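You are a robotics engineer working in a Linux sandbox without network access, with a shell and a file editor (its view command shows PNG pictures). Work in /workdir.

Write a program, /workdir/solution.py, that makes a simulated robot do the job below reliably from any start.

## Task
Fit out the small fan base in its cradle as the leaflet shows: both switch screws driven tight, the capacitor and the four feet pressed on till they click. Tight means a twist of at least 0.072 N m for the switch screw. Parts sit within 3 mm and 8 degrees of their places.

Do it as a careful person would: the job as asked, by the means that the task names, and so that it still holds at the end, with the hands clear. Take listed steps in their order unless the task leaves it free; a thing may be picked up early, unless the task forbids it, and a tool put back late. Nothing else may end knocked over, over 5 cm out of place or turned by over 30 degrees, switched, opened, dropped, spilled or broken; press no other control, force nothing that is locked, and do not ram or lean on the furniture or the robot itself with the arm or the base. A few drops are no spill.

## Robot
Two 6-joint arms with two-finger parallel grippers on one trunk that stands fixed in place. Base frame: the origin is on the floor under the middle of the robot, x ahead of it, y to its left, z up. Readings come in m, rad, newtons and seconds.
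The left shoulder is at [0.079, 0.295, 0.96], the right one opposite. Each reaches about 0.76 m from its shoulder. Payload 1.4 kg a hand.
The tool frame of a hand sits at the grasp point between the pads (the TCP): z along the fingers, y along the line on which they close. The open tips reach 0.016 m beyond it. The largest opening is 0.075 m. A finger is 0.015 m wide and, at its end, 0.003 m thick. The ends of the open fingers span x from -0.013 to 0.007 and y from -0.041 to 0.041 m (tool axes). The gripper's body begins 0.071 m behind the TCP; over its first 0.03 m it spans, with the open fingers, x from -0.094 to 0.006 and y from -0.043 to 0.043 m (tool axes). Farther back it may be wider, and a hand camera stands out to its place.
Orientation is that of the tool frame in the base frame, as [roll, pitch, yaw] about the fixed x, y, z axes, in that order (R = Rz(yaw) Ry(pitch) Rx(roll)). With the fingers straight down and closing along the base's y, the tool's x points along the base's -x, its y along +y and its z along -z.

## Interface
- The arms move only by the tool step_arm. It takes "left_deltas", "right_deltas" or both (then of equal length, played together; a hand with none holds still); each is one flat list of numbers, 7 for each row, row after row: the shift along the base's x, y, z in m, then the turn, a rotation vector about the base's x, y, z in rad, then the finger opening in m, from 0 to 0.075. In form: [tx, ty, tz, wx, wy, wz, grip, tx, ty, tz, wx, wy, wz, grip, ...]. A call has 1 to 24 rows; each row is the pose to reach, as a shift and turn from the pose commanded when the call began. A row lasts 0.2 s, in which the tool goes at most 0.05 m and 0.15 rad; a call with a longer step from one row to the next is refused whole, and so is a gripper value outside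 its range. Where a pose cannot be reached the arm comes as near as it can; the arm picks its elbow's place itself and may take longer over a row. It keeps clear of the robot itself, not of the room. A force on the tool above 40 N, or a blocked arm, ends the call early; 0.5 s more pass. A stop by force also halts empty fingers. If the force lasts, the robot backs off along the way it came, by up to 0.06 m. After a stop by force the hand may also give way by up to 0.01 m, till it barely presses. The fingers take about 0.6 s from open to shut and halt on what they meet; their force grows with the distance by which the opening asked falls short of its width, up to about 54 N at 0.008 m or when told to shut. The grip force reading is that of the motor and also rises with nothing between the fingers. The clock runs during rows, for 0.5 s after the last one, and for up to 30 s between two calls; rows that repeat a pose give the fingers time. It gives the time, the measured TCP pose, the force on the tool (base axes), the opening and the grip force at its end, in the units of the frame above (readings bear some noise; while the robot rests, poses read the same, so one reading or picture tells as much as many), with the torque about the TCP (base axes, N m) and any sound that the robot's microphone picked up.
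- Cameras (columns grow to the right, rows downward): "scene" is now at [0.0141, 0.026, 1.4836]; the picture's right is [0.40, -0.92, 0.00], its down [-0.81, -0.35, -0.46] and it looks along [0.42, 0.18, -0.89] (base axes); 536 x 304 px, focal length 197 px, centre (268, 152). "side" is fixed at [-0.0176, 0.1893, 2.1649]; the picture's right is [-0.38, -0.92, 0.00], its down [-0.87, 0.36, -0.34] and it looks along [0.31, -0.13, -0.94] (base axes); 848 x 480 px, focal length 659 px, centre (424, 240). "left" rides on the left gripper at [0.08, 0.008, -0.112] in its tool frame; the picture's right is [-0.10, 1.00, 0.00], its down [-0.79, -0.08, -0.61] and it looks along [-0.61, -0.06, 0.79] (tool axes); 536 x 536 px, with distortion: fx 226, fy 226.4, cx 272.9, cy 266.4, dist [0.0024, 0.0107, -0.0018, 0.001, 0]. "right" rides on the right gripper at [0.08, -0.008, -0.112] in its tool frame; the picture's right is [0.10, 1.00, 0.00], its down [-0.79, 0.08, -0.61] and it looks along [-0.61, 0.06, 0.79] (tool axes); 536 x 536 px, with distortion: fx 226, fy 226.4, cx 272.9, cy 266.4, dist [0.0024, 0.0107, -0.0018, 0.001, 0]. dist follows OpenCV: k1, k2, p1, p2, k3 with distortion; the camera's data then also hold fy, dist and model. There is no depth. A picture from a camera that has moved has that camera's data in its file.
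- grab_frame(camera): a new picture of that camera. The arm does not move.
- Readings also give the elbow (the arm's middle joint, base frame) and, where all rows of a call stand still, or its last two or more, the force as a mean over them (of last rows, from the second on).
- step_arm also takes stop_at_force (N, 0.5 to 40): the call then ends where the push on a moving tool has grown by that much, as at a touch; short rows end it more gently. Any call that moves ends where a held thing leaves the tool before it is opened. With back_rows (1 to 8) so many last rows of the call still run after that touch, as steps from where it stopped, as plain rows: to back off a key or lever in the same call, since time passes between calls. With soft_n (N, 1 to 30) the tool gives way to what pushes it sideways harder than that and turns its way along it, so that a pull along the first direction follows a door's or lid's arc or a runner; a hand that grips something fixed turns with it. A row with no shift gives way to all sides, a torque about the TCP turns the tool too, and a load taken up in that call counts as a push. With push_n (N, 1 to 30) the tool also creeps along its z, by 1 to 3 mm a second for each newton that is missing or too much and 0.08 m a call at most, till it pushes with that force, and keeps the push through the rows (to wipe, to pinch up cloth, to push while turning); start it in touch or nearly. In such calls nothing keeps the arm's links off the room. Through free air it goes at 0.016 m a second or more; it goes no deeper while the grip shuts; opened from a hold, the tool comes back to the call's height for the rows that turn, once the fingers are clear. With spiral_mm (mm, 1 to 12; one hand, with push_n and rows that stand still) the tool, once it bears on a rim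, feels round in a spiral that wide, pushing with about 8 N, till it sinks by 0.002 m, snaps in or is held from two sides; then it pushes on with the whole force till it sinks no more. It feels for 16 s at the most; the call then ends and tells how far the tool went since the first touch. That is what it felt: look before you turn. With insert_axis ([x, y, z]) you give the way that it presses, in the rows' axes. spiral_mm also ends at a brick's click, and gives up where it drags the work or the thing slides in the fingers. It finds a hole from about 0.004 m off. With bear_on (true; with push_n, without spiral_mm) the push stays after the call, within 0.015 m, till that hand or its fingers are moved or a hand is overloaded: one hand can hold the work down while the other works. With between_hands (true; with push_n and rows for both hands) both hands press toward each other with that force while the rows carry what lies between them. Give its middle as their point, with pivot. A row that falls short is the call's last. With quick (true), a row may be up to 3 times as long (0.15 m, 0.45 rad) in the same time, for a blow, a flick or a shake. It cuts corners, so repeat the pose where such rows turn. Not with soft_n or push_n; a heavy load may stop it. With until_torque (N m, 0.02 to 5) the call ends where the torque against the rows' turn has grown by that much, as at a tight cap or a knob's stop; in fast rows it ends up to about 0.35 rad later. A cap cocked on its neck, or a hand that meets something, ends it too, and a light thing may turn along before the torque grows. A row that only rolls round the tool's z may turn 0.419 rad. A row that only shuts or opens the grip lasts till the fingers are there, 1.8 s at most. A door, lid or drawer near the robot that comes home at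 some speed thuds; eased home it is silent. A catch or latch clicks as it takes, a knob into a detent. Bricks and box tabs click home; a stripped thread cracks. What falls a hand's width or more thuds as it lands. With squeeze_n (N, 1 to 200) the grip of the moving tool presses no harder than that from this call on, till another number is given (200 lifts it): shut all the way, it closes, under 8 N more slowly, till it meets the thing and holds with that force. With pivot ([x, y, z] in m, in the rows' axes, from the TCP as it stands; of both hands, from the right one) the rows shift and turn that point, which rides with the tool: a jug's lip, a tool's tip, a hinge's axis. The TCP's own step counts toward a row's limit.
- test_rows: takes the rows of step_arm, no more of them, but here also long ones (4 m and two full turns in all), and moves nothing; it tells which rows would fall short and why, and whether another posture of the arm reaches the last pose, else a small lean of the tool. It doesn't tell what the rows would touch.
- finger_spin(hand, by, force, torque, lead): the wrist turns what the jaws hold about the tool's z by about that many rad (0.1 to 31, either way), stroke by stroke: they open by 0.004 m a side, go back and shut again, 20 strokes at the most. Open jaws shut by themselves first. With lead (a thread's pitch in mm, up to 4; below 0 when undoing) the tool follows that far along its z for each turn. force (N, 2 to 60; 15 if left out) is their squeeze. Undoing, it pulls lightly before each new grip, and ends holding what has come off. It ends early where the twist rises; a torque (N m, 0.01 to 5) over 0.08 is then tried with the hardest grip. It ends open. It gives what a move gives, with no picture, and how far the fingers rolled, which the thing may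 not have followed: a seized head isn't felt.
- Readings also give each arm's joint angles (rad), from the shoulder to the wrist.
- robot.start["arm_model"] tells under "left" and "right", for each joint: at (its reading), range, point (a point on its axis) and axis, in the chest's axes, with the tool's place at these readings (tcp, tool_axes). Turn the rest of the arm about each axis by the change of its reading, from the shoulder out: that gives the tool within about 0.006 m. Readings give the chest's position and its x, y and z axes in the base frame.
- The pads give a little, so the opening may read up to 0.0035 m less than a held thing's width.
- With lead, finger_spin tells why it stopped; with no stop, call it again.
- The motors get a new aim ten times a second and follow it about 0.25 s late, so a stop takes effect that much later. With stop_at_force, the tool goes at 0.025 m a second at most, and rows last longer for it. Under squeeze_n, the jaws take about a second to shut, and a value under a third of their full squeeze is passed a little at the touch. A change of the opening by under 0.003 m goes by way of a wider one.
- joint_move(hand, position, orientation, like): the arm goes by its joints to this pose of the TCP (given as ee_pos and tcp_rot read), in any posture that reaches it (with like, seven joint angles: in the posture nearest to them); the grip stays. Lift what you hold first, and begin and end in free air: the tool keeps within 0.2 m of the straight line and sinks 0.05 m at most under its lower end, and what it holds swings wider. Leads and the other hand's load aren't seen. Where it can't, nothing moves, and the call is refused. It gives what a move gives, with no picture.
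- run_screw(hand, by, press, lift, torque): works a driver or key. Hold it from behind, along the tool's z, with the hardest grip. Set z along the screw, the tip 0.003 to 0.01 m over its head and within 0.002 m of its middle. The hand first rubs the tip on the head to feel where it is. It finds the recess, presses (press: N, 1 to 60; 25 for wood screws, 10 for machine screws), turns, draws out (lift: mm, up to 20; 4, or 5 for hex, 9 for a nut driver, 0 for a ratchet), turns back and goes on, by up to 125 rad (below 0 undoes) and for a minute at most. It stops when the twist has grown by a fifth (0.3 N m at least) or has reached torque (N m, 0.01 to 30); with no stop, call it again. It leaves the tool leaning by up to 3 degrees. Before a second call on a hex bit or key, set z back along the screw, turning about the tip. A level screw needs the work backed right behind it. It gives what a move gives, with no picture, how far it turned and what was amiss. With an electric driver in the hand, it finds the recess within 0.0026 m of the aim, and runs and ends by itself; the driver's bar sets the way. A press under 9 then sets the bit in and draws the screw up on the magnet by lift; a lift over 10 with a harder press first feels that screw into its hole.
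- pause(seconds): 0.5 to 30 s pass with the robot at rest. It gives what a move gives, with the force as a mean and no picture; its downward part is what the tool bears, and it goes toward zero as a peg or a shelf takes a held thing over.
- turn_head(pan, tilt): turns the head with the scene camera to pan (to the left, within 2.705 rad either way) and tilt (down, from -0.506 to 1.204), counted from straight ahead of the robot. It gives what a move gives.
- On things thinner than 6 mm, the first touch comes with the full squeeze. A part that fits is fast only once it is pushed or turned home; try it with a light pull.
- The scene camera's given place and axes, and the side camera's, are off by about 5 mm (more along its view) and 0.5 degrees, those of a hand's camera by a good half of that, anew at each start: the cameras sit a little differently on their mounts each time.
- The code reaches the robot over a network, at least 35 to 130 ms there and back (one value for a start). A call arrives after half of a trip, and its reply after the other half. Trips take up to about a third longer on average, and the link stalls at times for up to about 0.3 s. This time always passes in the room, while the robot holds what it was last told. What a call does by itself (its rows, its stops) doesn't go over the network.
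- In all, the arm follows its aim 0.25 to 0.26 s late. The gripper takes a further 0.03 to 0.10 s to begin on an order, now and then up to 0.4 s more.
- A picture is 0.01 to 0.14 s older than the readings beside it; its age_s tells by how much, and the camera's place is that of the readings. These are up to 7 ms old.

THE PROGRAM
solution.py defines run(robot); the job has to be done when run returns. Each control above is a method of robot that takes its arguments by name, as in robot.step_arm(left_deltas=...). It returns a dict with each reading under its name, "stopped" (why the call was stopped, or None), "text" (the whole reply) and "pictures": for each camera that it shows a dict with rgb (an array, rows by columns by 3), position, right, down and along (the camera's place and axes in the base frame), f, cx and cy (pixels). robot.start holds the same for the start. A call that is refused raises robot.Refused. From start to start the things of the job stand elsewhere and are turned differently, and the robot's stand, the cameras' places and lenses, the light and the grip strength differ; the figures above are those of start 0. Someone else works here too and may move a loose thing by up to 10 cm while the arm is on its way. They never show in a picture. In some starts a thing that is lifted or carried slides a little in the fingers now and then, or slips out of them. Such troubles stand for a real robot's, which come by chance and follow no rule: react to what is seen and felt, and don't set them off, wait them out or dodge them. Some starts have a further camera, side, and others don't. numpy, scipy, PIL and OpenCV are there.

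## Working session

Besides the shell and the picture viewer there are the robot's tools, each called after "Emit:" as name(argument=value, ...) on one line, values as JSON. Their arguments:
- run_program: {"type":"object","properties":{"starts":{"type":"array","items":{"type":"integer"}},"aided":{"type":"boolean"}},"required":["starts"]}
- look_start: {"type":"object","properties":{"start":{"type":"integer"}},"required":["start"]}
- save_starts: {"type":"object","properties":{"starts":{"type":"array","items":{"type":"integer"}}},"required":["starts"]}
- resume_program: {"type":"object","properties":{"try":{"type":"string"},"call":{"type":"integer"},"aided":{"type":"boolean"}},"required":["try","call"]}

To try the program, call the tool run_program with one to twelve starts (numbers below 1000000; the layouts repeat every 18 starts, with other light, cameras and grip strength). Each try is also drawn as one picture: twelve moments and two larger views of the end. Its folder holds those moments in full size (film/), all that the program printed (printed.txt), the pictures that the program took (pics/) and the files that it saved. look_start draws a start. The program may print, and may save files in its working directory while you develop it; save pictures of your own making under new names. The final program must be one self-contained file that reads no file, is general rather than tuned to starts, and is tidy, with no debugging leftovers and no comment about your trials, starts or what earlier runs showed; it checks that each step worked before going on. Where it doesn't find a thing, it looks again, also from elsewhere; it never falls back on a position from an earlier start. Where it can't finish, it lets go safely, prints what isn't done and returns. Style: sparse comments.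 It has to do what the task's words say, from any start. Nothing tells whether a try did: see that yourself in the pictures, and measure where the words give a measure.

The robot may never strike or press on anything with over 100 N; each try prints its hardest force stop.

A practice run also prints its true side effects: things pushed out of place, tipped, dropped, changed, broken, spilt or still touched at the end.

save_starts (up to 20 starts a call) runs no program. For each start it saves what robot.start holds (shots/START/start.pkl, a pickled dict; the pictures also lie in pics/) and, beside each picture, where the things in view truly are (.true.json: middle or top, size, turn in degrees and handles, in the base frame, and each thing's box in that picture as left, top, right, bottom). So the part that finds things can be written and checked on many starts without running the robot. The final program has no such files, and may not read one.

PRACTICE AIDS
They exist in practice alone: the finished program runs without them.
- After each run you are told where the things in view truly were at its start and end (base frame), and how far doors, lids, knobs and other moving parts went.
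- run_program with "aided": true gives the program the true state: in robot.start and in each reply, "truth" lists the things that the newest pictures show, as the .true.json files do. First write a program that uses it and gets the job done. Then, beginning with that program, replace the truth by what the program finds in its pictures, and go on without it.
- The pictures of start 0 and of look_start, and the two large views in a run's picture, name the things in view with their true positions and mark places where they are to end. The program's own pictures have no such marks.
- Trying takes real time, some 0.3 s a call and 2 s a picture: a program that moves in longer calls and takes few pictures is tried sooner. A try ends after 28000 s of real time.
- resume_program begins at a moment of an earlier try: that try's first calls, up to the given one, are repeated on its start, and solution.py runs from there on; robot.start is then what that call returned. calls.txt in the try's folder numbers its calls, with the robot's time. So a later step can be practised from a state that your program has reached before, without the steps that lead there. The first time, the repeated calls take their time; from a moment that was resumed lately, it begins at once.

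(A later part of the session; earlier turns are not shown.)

```bash
cd /workdir; cat src/kin.py src/shape.py src/see.py src/parts.py
```

```text
import copy
import functools
import itertools
import math

import numpy as np
import cv2
from scipy import ndimage
from scipy.linalg import block_diag
from scipy.spatial import ConvexHull
from scipy.spatial.distance import cdist
from scipy.spatial.transform import Rotation

EX, EY, EZ = np.eye(3)
HANDS = ('left', 'right')


def rot(v):
    return cv2.Rodrigues(np.array(v, float))[0]


def rotvec(R):
    return Rotation.from_matrix(R).as_rotvec()


def pose(R=None, p=(0, 0, 0)):
    T = np.eye(4)
    if R is not None:
        T[:3, :3] = R
    T[:3, 3] = p
    return T


def inv(T):
    return pose(T[:3, :3].T, -T[:3, :3].T @ T[:3, 3])


def apply(T, pts):
    return np.asarray(pts, float) @ T[:3, :3].T + T[:3, 3]


def unit(v):
    v = np.asarray(v, float)
    return v / (np.linalg.norm(v) + 1e-12)


def wrap(a, period=2 * math.pi):
    return (a + period / 2) % period - period / 2


def yaw_of(T):
    return math.atan2(T[1, 0], T[0, 0])


def flat(x, y, z, yaw=0.0):
    return pose(rot(EZ * yaw), (x, y, z))


def shifted(T, d):
    return pose(T[:3, :3], T[:3, 3] + np.asarray(d, float))


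def between(A, B, s):
    return pose(rot(s * rotvec(B[:3, :3] @ A[:3, :3].T)) @ A[:3, :3], A[:3, 3] + s * (B[:3, 3] - A[:3, 3]))


def twist(x):
    return pose(rot(x[3:]), x[:3])


def untwist(T):
    return np.r_[T[:3, 3], rotvec(T[:3, :3])]


def adjoint(T):
    R = T[:3, :3]
    return np.block([[R, np.cross(T[:3, 3], R.T).T], [np.zeros((3, 3)), R]])


class Chain:
    """One arm's joints, unwound to their zero readings, in the base frame."""

    def __init__(self, start, hand):
        m = start['arm_model'][hand]
        keep = [0, 1, 3, 4, 5, 6]
        P = np.array(m['point'], float)[keep]
        A = np.array(m['axis'], float)[keep]
        T = pose(np.array(m['tool_axes'], float).T, m['tcp'])
        for i, a in enumerate(np.array(m['at'])[keep]):
            R = rot(-unit(A[i]) * a)
            M = pose(R, P[i] - R @ P[i])
            P[i + 1:], A[i + 1:], T = apply(M, P[i + 1:]), A[i + 1:] @ R.T, M @ T
        up = np.array([0, 0, round(start['chest position'][2], 3)])
        self.P, self.A = np.round(P, 3) + up, np.round(A)
        self.home = pose(np.round(T[:3, :3]), np.round(T[:3, 3], 4) + up)
        self.lo, self.hi = np.array(m['range'], float)[keep].T
        self.side = 1 if hand == 'left' else -1
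        self.wrist = np.array([self.P[3, 0], self.P[0, 1], self.P[4, 2]])
        self.wrist_in_tool = apply(inv(self.home), self.wrist)

    def frames(self, q):
        M, out = np.eye(4), []
        for p, a, x in zip(self.P, self.A, q):
            R = rot(a * x)
            M = M @ pose(R, p - R @ p)
            out.append(M)
        return out

    def fk(self, q):
        return self.frames(q)[-1] @ self.home

    def jacobian(self, q):
        F = self.frames(q)
        tip = (F[-1] @ self.home)[:3, 3]
        ax = np.array([M[:3, :3] @ a for M, a in zip(F, self.A)])
        at = np.array([apply(M, p) for M, p in zip(F, self.P)])
        return np.vstack([np.cross(ax, tip - at).T, ax.T])

    def ik(self, T):
        """Elbow-up joint angles for tool poses, and the room left to the nearest limit (below 0: out of reach)."""
        R = T[..., :3, :3]
        W = R @ self.wrist_in_tool + T[..., :3, 3] - self.P[0]
        az = np.arctan2(W[..., 1], W[..., 0])
        cos, sin = np.cos(az)[..., None], np.sin(az)[..., None]
        ahead, aside, up = cos * R[..., 0, :] + sin * R[..., 1, :], cos * R[..., 1, :] - sin * R[..., 0, :], R[..., 2, :]
        pitch = np.arctan2(ahead[..., 2], up[..., 2]) % (2 * math.pi)
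        upper, fore = self.P[2] - self.P[1], self.P[3] - self.P[2]
        a, b, c = upper[2], math.hypot(fore[0], fore[2]), self.P[4, 2] - self.P[3, 2]
        r = np.hypot(W[..., 0], W[..., 1]) - (self.P[1, 0] - self.P[0, 0]) - c * np.sin(pitch)
        h = W[..., 2] + self.P[0, 2] - self.P[1, 2] - c * np.cos(pitch)
        d = np.hypot(r, h)
        bend = np.arccos(np.clip((d * d - a * a - b * b) / (2 * a * b), -1, 1))
        shoulder = np.arctan2(r, h) - np.arctan2(b * np.sin(bend), a + b * np.cos(bend))
        elbow = bend - math.atan2(fore[0], fore[2])
        S = (np.cos(pitch)[..., None] * ahead - np.sin(pitch)[..., None] * up) @ self.home[:3, :3].T
        swing = np.arccos(np.clip(-self.side * aside[..., 2], -1, 1))
        q = np.stack([az * self.A[0, 2], shoulder, elbow, pitch - shoulder - elbow, swing, np.arctan2(S[..., 2], S[..., 0])], -1)
        return q, np.minimum(np.minimum(q - self.lo, self.hi - q).min(-1), (a + b - d) * 20)


# ---------------------------------------------------------------- shapes (dimensions in mm)

MM = 1e-3


def rect(w, d, r=0.0, at=(0, 0)):
    if r <= 0:
        return np.array([[w, -d], [w, d], [-w, d], [-w, -d]]) / 2 + at
    a = np.linspace(0, math.pi / 2, 5)
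    arcs = [np.c_[sx * (w / 2 - r) + r * np.cos(a + k * math.pi / 2), sy * (d / 2 - r) + r * np.sin(a + k * math.pi / 2)]
            for k, (sx, sy) in enumerate([(1, 1), (-1, 1), (-1, -1), (1, -1)])]
    return np.vstack(arcs) + at


def disc(d, at=(0, 0), n=16):
    a = np.arange(n) * 2 * math.pi / n
    return np.c_[np.cos(a), np.sin(a)] * d / 2 * 2 / (1 + math.cos(math.pi / n)) + at


class Shape:
    """Convex solids, and points along the edges that a camera can see."""

    def __init__(self, step=2.0, tone=None):
        self.step, self.tone, self.solids, self.faces, self.rows = step, tone, [], [], []

    def edge(self, a, b, n1, n2, outline_only):
        """The face with the normal n1 lies to the left of the way from a to b."""
        k = max(1, round(np.linalg.norm(b - a) / self.step + 0.013))
        for s in (np.arange(k) + 0.5) / k:
            self.rows.append(np.r_[(a + s * (b - a)) * MM, unit(b - a), n1, n2, outline_only])

    def prism(self, low, z0, z1, high=None, T=None, edges='tbs', solid=True, inward=False):
        """edges: t, b, s for the top, bottom and sides; a capital takes them only where they form an outline."""
        T = np.eye(4) if T is None else T
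        high = low if high is None else high
        n = len(low)
        A, B = apply(T, np.c_[low, np.full(n, z0)]), apply(T, np.c_[high, np.full(n, z1)])
        A2, B2, up = np.roll(A, -1, 0), np.roll(B, -1, 0), T[:3, 2]
        N = np.cross(B2 - A, B - A2)
        N *= (-1 if inward else 1) / np.linalg.norm(N, axis=1)[:, None]
        for i in range(n):
            if 't' in edges.lower():
                self.edge(*(B[i], B2[i])[::-1 if inward else 1], up, N[i], 'T' in edges)
            if 'b' in edges.lower():
                self.edge(*(A2[i], A[i])[::-1 if inward else 1], -up, N[i], 'B' in edges)
            if 's' in edges.lower():
                self.edge(A[i], B[i], N[i - 1], N[i], 'S' in edges or N[i - 1] @ N[i] > 0.8)
        if solid:
            normals = np.vstack([N, up, -up])
            self.solids.append(np.c_[normals, np.sum(normals * np.vstack([A, B[0], A[0]]), 1) * MM])
            self.faces.append([np.array([A[i], A2[i], B2[i], B[i]]) * MM for i in range(n)] + [B * MM, A[::-1] * MM])
        return self

    def mark(self, poly, z, T=None):
        T = np.eye(4) if T is None else T
        A = apply(T, np.c_[poly, np.full(len(poly), z)])
        for a, b in zip(A, np.roll(A, -1, 0)):
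            self.edge(b, a, T[:3, 2], T[:3, 2], False)
        return self

    def done(self):
        E = np.array(self.rows).reshape(-1, 13)
        self.P, self.tan, self.n1, self.n2, self.outline = E[:, :3], E[:, 3:6], E[:, 6:9], E[:, 9:12], E[:, 12] > 0
        self.corners = [np.vstack(f[-2:]) for f in self.faces]
        self.hull = np.vstack(self.corners)
        balls = [np.r_[(c.max(0) + c.min(0)) / 2, np.linalg.norm(c - (c.max(0) + c.min(0)) / 2, axis=1).max()] for c in self.corners + [self.hull]]
        self.balls, self.ball = np.array(balls[:-1]), balls[-1]
        pts = np.vstack([self.hull, self.P])
        self.skin = pts[np.unique(np.round(pts / max(0.004, self.ball[3] / 7)), axis=0, return_index=True)[1]]
        return self

    def blocks(self, pts, eye, grow=0.0):
        """Which of the points are hidden from the eye."""
        hid = np.zeros(len(pts), bool)
        ray = eye - pts
        length = np.linalg.norm(ray, axis=1)
        ray = ray / length[:, None]
        for planes, ball in zip(self.solids, self.balls):
            to = ball[:3] - pts
            along = np.sum(to * ray, 1)
            near = np.nonzero((np.sum(to * to, 1) - np.maximum(along, 0) ** 2 < (ball[3] + 2 * abs(grow)) ** 2) & ~hid)[0]
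            if len(near):
                rate = ray[near] @ planes[:, :3].T
                t = (planes[:, 3] + grow - pts[near] @ planes[:, :3].T) / np.where(abs(rate) < 1e-9, 1e-9, rate)
                enter = np.where(rate <= -1e-9, t, 0).max(1).clip(0)
                leave = np.minimum(np.where(rate > -1e-9, t, 9).min(1), length[near])
                hid[near] = leave > enter
        return hid

    def seen(self, eye):
        ray = eye - self.P
        ray /= np.linalg.norm(ray, axis=1)[:, None]
        f1, f2 = np.sum(ray * self.n1, 1), np.sum(ray * self.n2, 1)
        idx = np.nonzero(np.where(self.outline, (f1 > 0) != (f2 > 0), np.maximum(f1, f2) > 0.05))[0]
        return idx[~self.blocks(self.P[idx] + ray[idx] * 4e-4, eye, -5e-5)]

    def depth(self, pts):
        """Signed distance of the points from the solids (never more than the true one)."""
        low, high = self.hull.min(0), self.hull.max(0)
        d = np.linalg.norm(np.maximum(np.maximum(low - pts, pts - high), 0), axis=1)
        near = d < 0.03
        if near.any():
            close = pts[near].T
            d[near] = np.min([(planes[:, :3] @ close - planes[:, 3:]).max(0) for planes in self.solids], 0)
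        return d


# ---------------------------------------------------------------- pictures

class View:
    """A picture, its camera's pose T and the shapes that may hide things in it."""

    def __init__(self, pic):
        self.rgb = pic['rgb']
        self.f = np.array([pic['f'], pic.get('fy', pic['f'])], float)
        self.c = np.array([pic['cx'], pic['cy']], float)
        self.dist = np.array(pic.get('dist', np.zeros(5)), float)
        U, _, V = np.linalg.svd(np.array([pic['right'], pic['down'], pic['along']], float).T)
        self.told = pose(U @ V, pic['position'])
        self.T = self.told.copy()
        self.hiders = []

    def img(self):
        img = cv2.GaussianBlur(self.rgb.astype(np.float32), (0, 0), 0.6)
        return img * np.float32(170 / max(np.percentile(img[::2, ::2], 90), 20))

    def pixels(self, X):
        x, y = (X[:, :2] / np.maximum(X[:, 2:], 1e-3)).clip(-3, 3).T
        k1, k2, p1, p2, k3 = self.dist
        r = x * x + y * y
        g = 1 + r * (k1 + r * (k2 + r * k3))
        return np.c_[x * g + 2 * p1 * x * y + p2 * (r + 2 * x * x), y * g + p1 * (r + 2 * y * y) + 2 * p2 * x * y] * self.f + self.c

    def project(self, pts):
        return self.pixels(apply(inv(self.T), np.atleast_2d(pts)))

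    def rays(self, uv):
        K = np.array([[self.f[0], 0, self.c[0]], [0, self.f[1], self.c[1]], [0, 0, 1]])
        n = cv2.undistortPoints(np.asarray(uv, float).reshape(-1, 1, 2), K, self.dist)[:, 0]
        return np.c_[n, np.ones(len(n))] @ self.T[:3, :3].T

    def on_level(self, uv, z):
        d = self.rays(uv)
        return self.T[:3, 3] + d * ((z - self.T[2, 3]) / np.minimum(d[:, 2], -1e-3))[:, None]

    def inside(self, uv, rim=3):
        h, w = self.rgb.shape[:2]
        return (uv[:, 0] > rim) & (uv[:, 0] < w - 1 - rim) & (uv[:, 1] > rim) & (uv[:, 1] < h - 1 - rim)

    def hidden(self, pts, but=None):
        hid = np.zeros(len(pts), bool)
        for shape, T, grow in self.hiders:
            if T is not but:
                back = inv(T)
                hid |= shape.blocks(apply(back, pts), apply(back, self.T[:3, 3]), grow)
        return hid

    def colours(self, uv):
        uv = np.asarray(uv, np.float32)
        rows = uv.reshape(len(uv), -1, 2)
        out = cv2.remap(self.img, rows[..., 0], rows[..., 1], cv2.INTER_LINEAR, borderMode=cv2.BORDER_REPLICATE)
        return out.reshape(uv.shape[:-1] + (3,))

    def visible(self, shape, T):
        idx = shape.seen(apply(inv(T), self.T[:3, 3]))
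        pts = apply(T, shape.P[idx])
        X = apply(inv(self.T), pts)
        ok = self.inside(self.pixels(X)) & (X[:, 2] > 0.01)
        ok[ok] = ~self.hidden(pts[ok])
        return idx[ok]

    def contour(self, shape, T, idx):
        M = inv(self.T) @ T
        X = apply(M, shape.P[idx])
        uv = self.pixels(X)
        t = self.pixels(X + shape.tan[idx] @ M[:3, :3].T * 1e-4) - uv
        t /= np.linalg.norm(t, axis=1)[:, None] + 1e-12
        facing = np.sum(X * (shape.n1[idx] @ M[:3, :3].T), 1) < 0
        return X, uv, t[:, ::-1] * (-1, 1) * np.where(facing, 1, -1)[:, None]

    def edges(self, uv, n, reach, tone=None):
        """For each point the offset along its normal to the likeliest edge, and that edge's contrast."""
        s = np.arange(-math.ceil(reach * 2) - 2, math.ceil(reach * 2) + 3) * 0.5
        line = uv[:, None] + n[:, None] * s[:, None]
        t = (n[:, ::-1] * (1, -1))[:, None]
        c = (self.colours(line) + self.colours(line + t * 0.8) + self.colours(line - t * 0.8)) / 3
        fall = c[:, :-2] - c[:, 2:]
        g = np.linalg.norm(fall, axis=2)
        mid, s = g[:, 1:-1], s[2:-2]
        score = np.sqrt(mid) * ((mid >= g[:, :-2]) & (mid > g[:, 2:])) * np.exp(-0.7 * (s / reach) ** 2)
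        if tone is not None:
            score *= fall[:, 1:-1] @ tone > 0
        k, i = score.argmax(1), np.arange(len(uv))
        a, b, c = g[i, k], g[i, k + 1], g[i, k + 2]
        return s[k] + 0.25 * (a - c) / np.minimum(a - 2 * b + c, -1e-6), b * (score[i, k] > 0)


class Fit:
    def __init__(self, T, info, share, count):
        self.T, self.info, self.share, self.count = T, info, share, count


def fit_edges(shape, T, views, sigma, reaches=(5, 3, 2, 1.5, 1.5), prior=None):
    """Move a shape onto the pictures' edges. sigma: how far it may stray from the prior, in its own axes."""
    prior = T if prior is None else prior
    shapes = shape if isinstance(shape, list) else [shape] * len(views)
    stiff = np.diag(1 / np.square(sigma)) if np.ndim(sigma) == 1 else sigma
    info, share, count, seen = np.zeros((6, 6)), 0.0, 0, None
    for turn, reach in enumerate(reaches):
        if turn % 2 == 0:
            seen = [v.visible(s, T) for v, s in zip(views, shapes)]
        J, r, g = [], [], []
        for v, shape, idx in zip(views, shapes, seen):
            if len(idx):
                X, uv, n = v.contour(shape, T, idx)
                off, contrast = v.edges(uv, n, reach, shape.tone)
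                m = n * v.f / X[:, 2:]
                m = np.c_[m, -np.sum(m * X[:, :2], 1) / X[:, 2]] @ v.T[:3, :3].T @ T[:3, :3]
                J.append(np.c_[m, np.cross(shape.P[idx], m)])
                r.append(off)
                g.append(contrast)
        if not J:
            return Fit(T, info, 0.0, 0)
        J, r, g = np.vstack(J), np.concatenate(r), np.concatenate(g)
        trust = np.clip((g - 3) / 20, 0, 1)
        x, away = np.zeros(6), untwist(inv(prior) @ T)
        for scale in (0.6 * reach, 0.35 * reach, 0.25 * reach):
            w = trust / (1 + ((r - J @ x) / scale) ** 2) ** 2 / max(0.6, 0.3 * reach) ** 2
            info = J.T @ (J * w[:, None])
            x = np.linalg.solve(info + stiff, J.T @ (w * r) - stiff @ away)
        T = T @ twist(x)
        count = len(r)
        share = float(np.mean((abs(r - J @ x) < 0.8) & (g > 6)))
    return Fit(T, info, share, count)


def swing_to_match(shape, T, view, span, rolls=(0.0,)):
    """Turn the camera so that the shape's edges lie on the picture's; the search covers span pixels either way."""
    img = cv2.GaussianBlur(view.img, (0, 0), 1.0)
    gx, gy = cv2.Sobel(img, cv2.CV_32F, 1, 0, scale=0.125), cv2.Sobel(img, cv2.CV_32F, 0, 1, scale=0.125)
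    maps = []
    for a in np.arange(8) * math.pi / 8:
        along = np.linalg.norm(gx * math.cos(a) + gy * math.sin(a), axis=2)
        across = np.linalg.norm(gy * math.cos(a) - gx * math.sin(a), axis=2)
        maps.append(cv2.GaussianBlur(np.clip(along - across, 0, 12), (0, 0), 1.2))
    maps = np.pad(np.array(maps), ((0, 0), (1, 1), (1, 1)))
    idx = view.visible(shape, T)
    if len(idx) < 20:
        return view.T
    idx = idx[::max(1, len(idx) // 250)]
    X, uv, n = view.contour(shape, T, idx)
    kind = np.round(np.arctan2(n[:, 1], n[:, 0]) * 8 / math.pi).astype(int) % 8
    aim = unit(X.mean(0))
    a = unit(np.cross(aim, EY))
    steps = np.arange(-span, span + 1, 2.5) / view.f[0]
    best = (-1, None)
    for i, roll in ((i, roll) for i in steps for roll in rolls):
        R = Rotation.from_rotvec(i * a + roll * aim + np.outer(steps, np.cross(aim, a))).as_matrix()
        px = np.round(view.pixels((X @ R.transpose(0, 2, 1)).reshape(-1, 3))).astype(int).reshape(len(R), -1, 2) + 1
        score = maps[kind, px[..., 1].clip(0, maps.shape[1] - 1), px[..., 0].clip(0, maps.shape[2] - 1)].sum(1)
        if score.max() > best[0]:
            best = score.max(), R[score.argmax()]
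    return view.T @ pose(best[1].T)


# ---------------------------------------------------------------- the things of the job

TABLE = 0.74
FLOOR, BOSS, POST, RIM = 39.0, 53.35, 76.75, 80.0
POSTS = [(x, y) for x in (56, -56) for y in (81, -81)]


def base_shape():
    s = Shape(3.0, np.array([-0.8, 1, 1]))
    outer, inner = rect(150, 200, 24.6), rect(144.6, 194.6, 21.9)
    s.prism(outer, 36, RIM, edges='t', solid=False).prism(inner, FLOOR, RIM, edges='t', solid=False, inward=True)
    s.rows = [r for r in s.rows if r[0] < 0.06 or abs(r[1]) > 0.01]
    for k in range(len(outer)):
        s.prism(np.array([inner[k - 1], outer[k - 1], outer[k], inner[k]]), 36, RIM, edges='')
    s.step = 2.0
    for at in POSTS:
        s.prism(disc(14, at), FLOOR, POST, edges='t').mark(disc(6.3, at, 12), POST)
    for y in (-1, 1):
        s.prism(rect(14, 23.1, 3.3, (-34, y * 56.4)), FLOOR, BOSS, edges='t').mark(disc(4.85, (-34, y * 61), 12), BOSS)
    for y in (-33, -11, 11, 33):
        s.mark(rect(20.35, 16.3, 0, (-34, y)), FLOOR)
    return s.mark(disc(23.35, (44, 0), 24), FLOOR).done()


def holes(s, d, y, z):
    return s.mark(disc(d, (0, y), 12), z).mark(disc(d, (0, -y), 12), z)


def key_shape():
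    s = Shape(1.5).prism(rect(20.2, 16.2), 1.5, 12.5, edges='bs').prism(rect(23, 19), 12.5, 14.5)
    return s.prism(rect(13.7, 11.7), 14.5, 26).done()


def switch_shape():
    s = Shape(2).prism(rect(27.3, 91.5), 0.2, 15.6).prism(rect(18.2, 138, 3), 0, 3, edges='tB')
    return holes(holes(s, 5.85, 61, 3), 4.55, 50.5, 3).prism(rect(1.5, 72), 15.6, 22, edges='').done()


def weight_shape():
    return holes(Shape(2).prism(rect(34, 44, 4.2), 0, 18), 5.65, 12, 18).done()


def terminal_shape():
    s = holes(Shape(1.5).prism(rect(15.9, 32, 2.2), 0, 13.8), 4.65, 8, 13.8)
    for at in [(x, y) for x in (-4, 4) for y in (-13, 0, 13)]:
        s.mark(disc(3.55, at, 8), 14.8)
    return s.done()


def grommet_shape():
    s = Shape(1.5).prism(rect(3.3, 13.8), 4, 14.6, edges='ts')
    for x in (-4.15, 4.15):
        s.prism(rect(5, 22, 0, (x, 0)), 0, 14.6)
    s.rows = [r for r in s.rows if abs(r[0]) > 0.00166 or abs(r[1]) > 0.00689]
    return s.done()


def capacitor_shape():
    s = holes(Shape(2).prism(rect(18, 64, 3.9), 0, 4), 4.6, 27, 4)
    can = disc(24, n=24)
    for side in (-1, 1):
        T = pose(rot(EX * side * math.pi / 2), (0, 0, 14.5))
        s.prism(can, 0, 20, T=T, edges='S').prism(can, 20, 21, disc(22, n=24), T=T, edges='tB')
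        for y in (13.5, 16):
            first = len(s.rows)
            s.prism(disc(24.1, n=24), y - 1, y, T=T, edges='t', solid=False)
            for r in s.rows[first:]:
                r[6:9] = r[9:12]
    return s.done()


def turned(step, profile, n=24):
    """A round thing from (height, diameter) pairs."""
    s = Shape(step)
    for (z0, d0), (z1, d1) in zip(profile, profile[1:]):
        if z1 > z0:
            s.prism(disc(d0, n=n), z0, z1, disc(d1, n=n), edges='tBS' if z1 == profile[-1][0] else 'TBS')
    return s.done()


def plate_shape():
    s = Shape(4).prism(rect(143.2, 193.1, 21), 0, 3.2, edges='TB')
    s.step = 2
    for at in POSTS:
        s.mark(disc(7.5, at, 12), 3.2)
    return s.prism(rect(12, 40), 3.2, 12.4).done()


def cradle_shape():
    s = Shape().prism(rect(186, 238), 0, 8, edges='').prism(rect(140, 190, 20), 8, FLOOR, edges='')
    for k in (-1, 1):
        s.prism(rect(50, 10, 0, (0, k * 107.5)), 8, 54, edges='')
        for y in (-58, 58):
            s.prism(rect(10, 34, 0, (k * 82.5, y)), 8, 54, edges='')
    for x, y, apart, top in ((18, -47, 27, 48), (6, 8, 8, 49), (18, 55, 12, 52), (-34, 0, 50.5, 62)):
        for k in (-1, 1):
            s.prism(rect(4, 4, 0, (x, y + k * apart)), FLOOR, top, edges='')
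    return s.done()


BASE, CRADLE = base_shape(), cradle_shape()
DRIVER = turned(2, [(0, 1.5), (5, 5), (55, 5), (55, 15), (61, 23), (128, 23), (131, 19)], 16)
TOOL_BLOCK = Shape(2).prism(rect(60, 60), 0, 46).mark(disc(7, n=10), 46).done()
PARTS_BLOCK = Shape(4).prism(rect(80, 135), 0, 20).done()
FOOT = turned(1.5, [(0, 6), (11.5, 6), (11.5, 20), (21, 20), (24, 16.5)])
SCREW = turned(1, [(0, 5), (12, 5), (12, 9), (14.3, 9), (16, 7)], 16)
```

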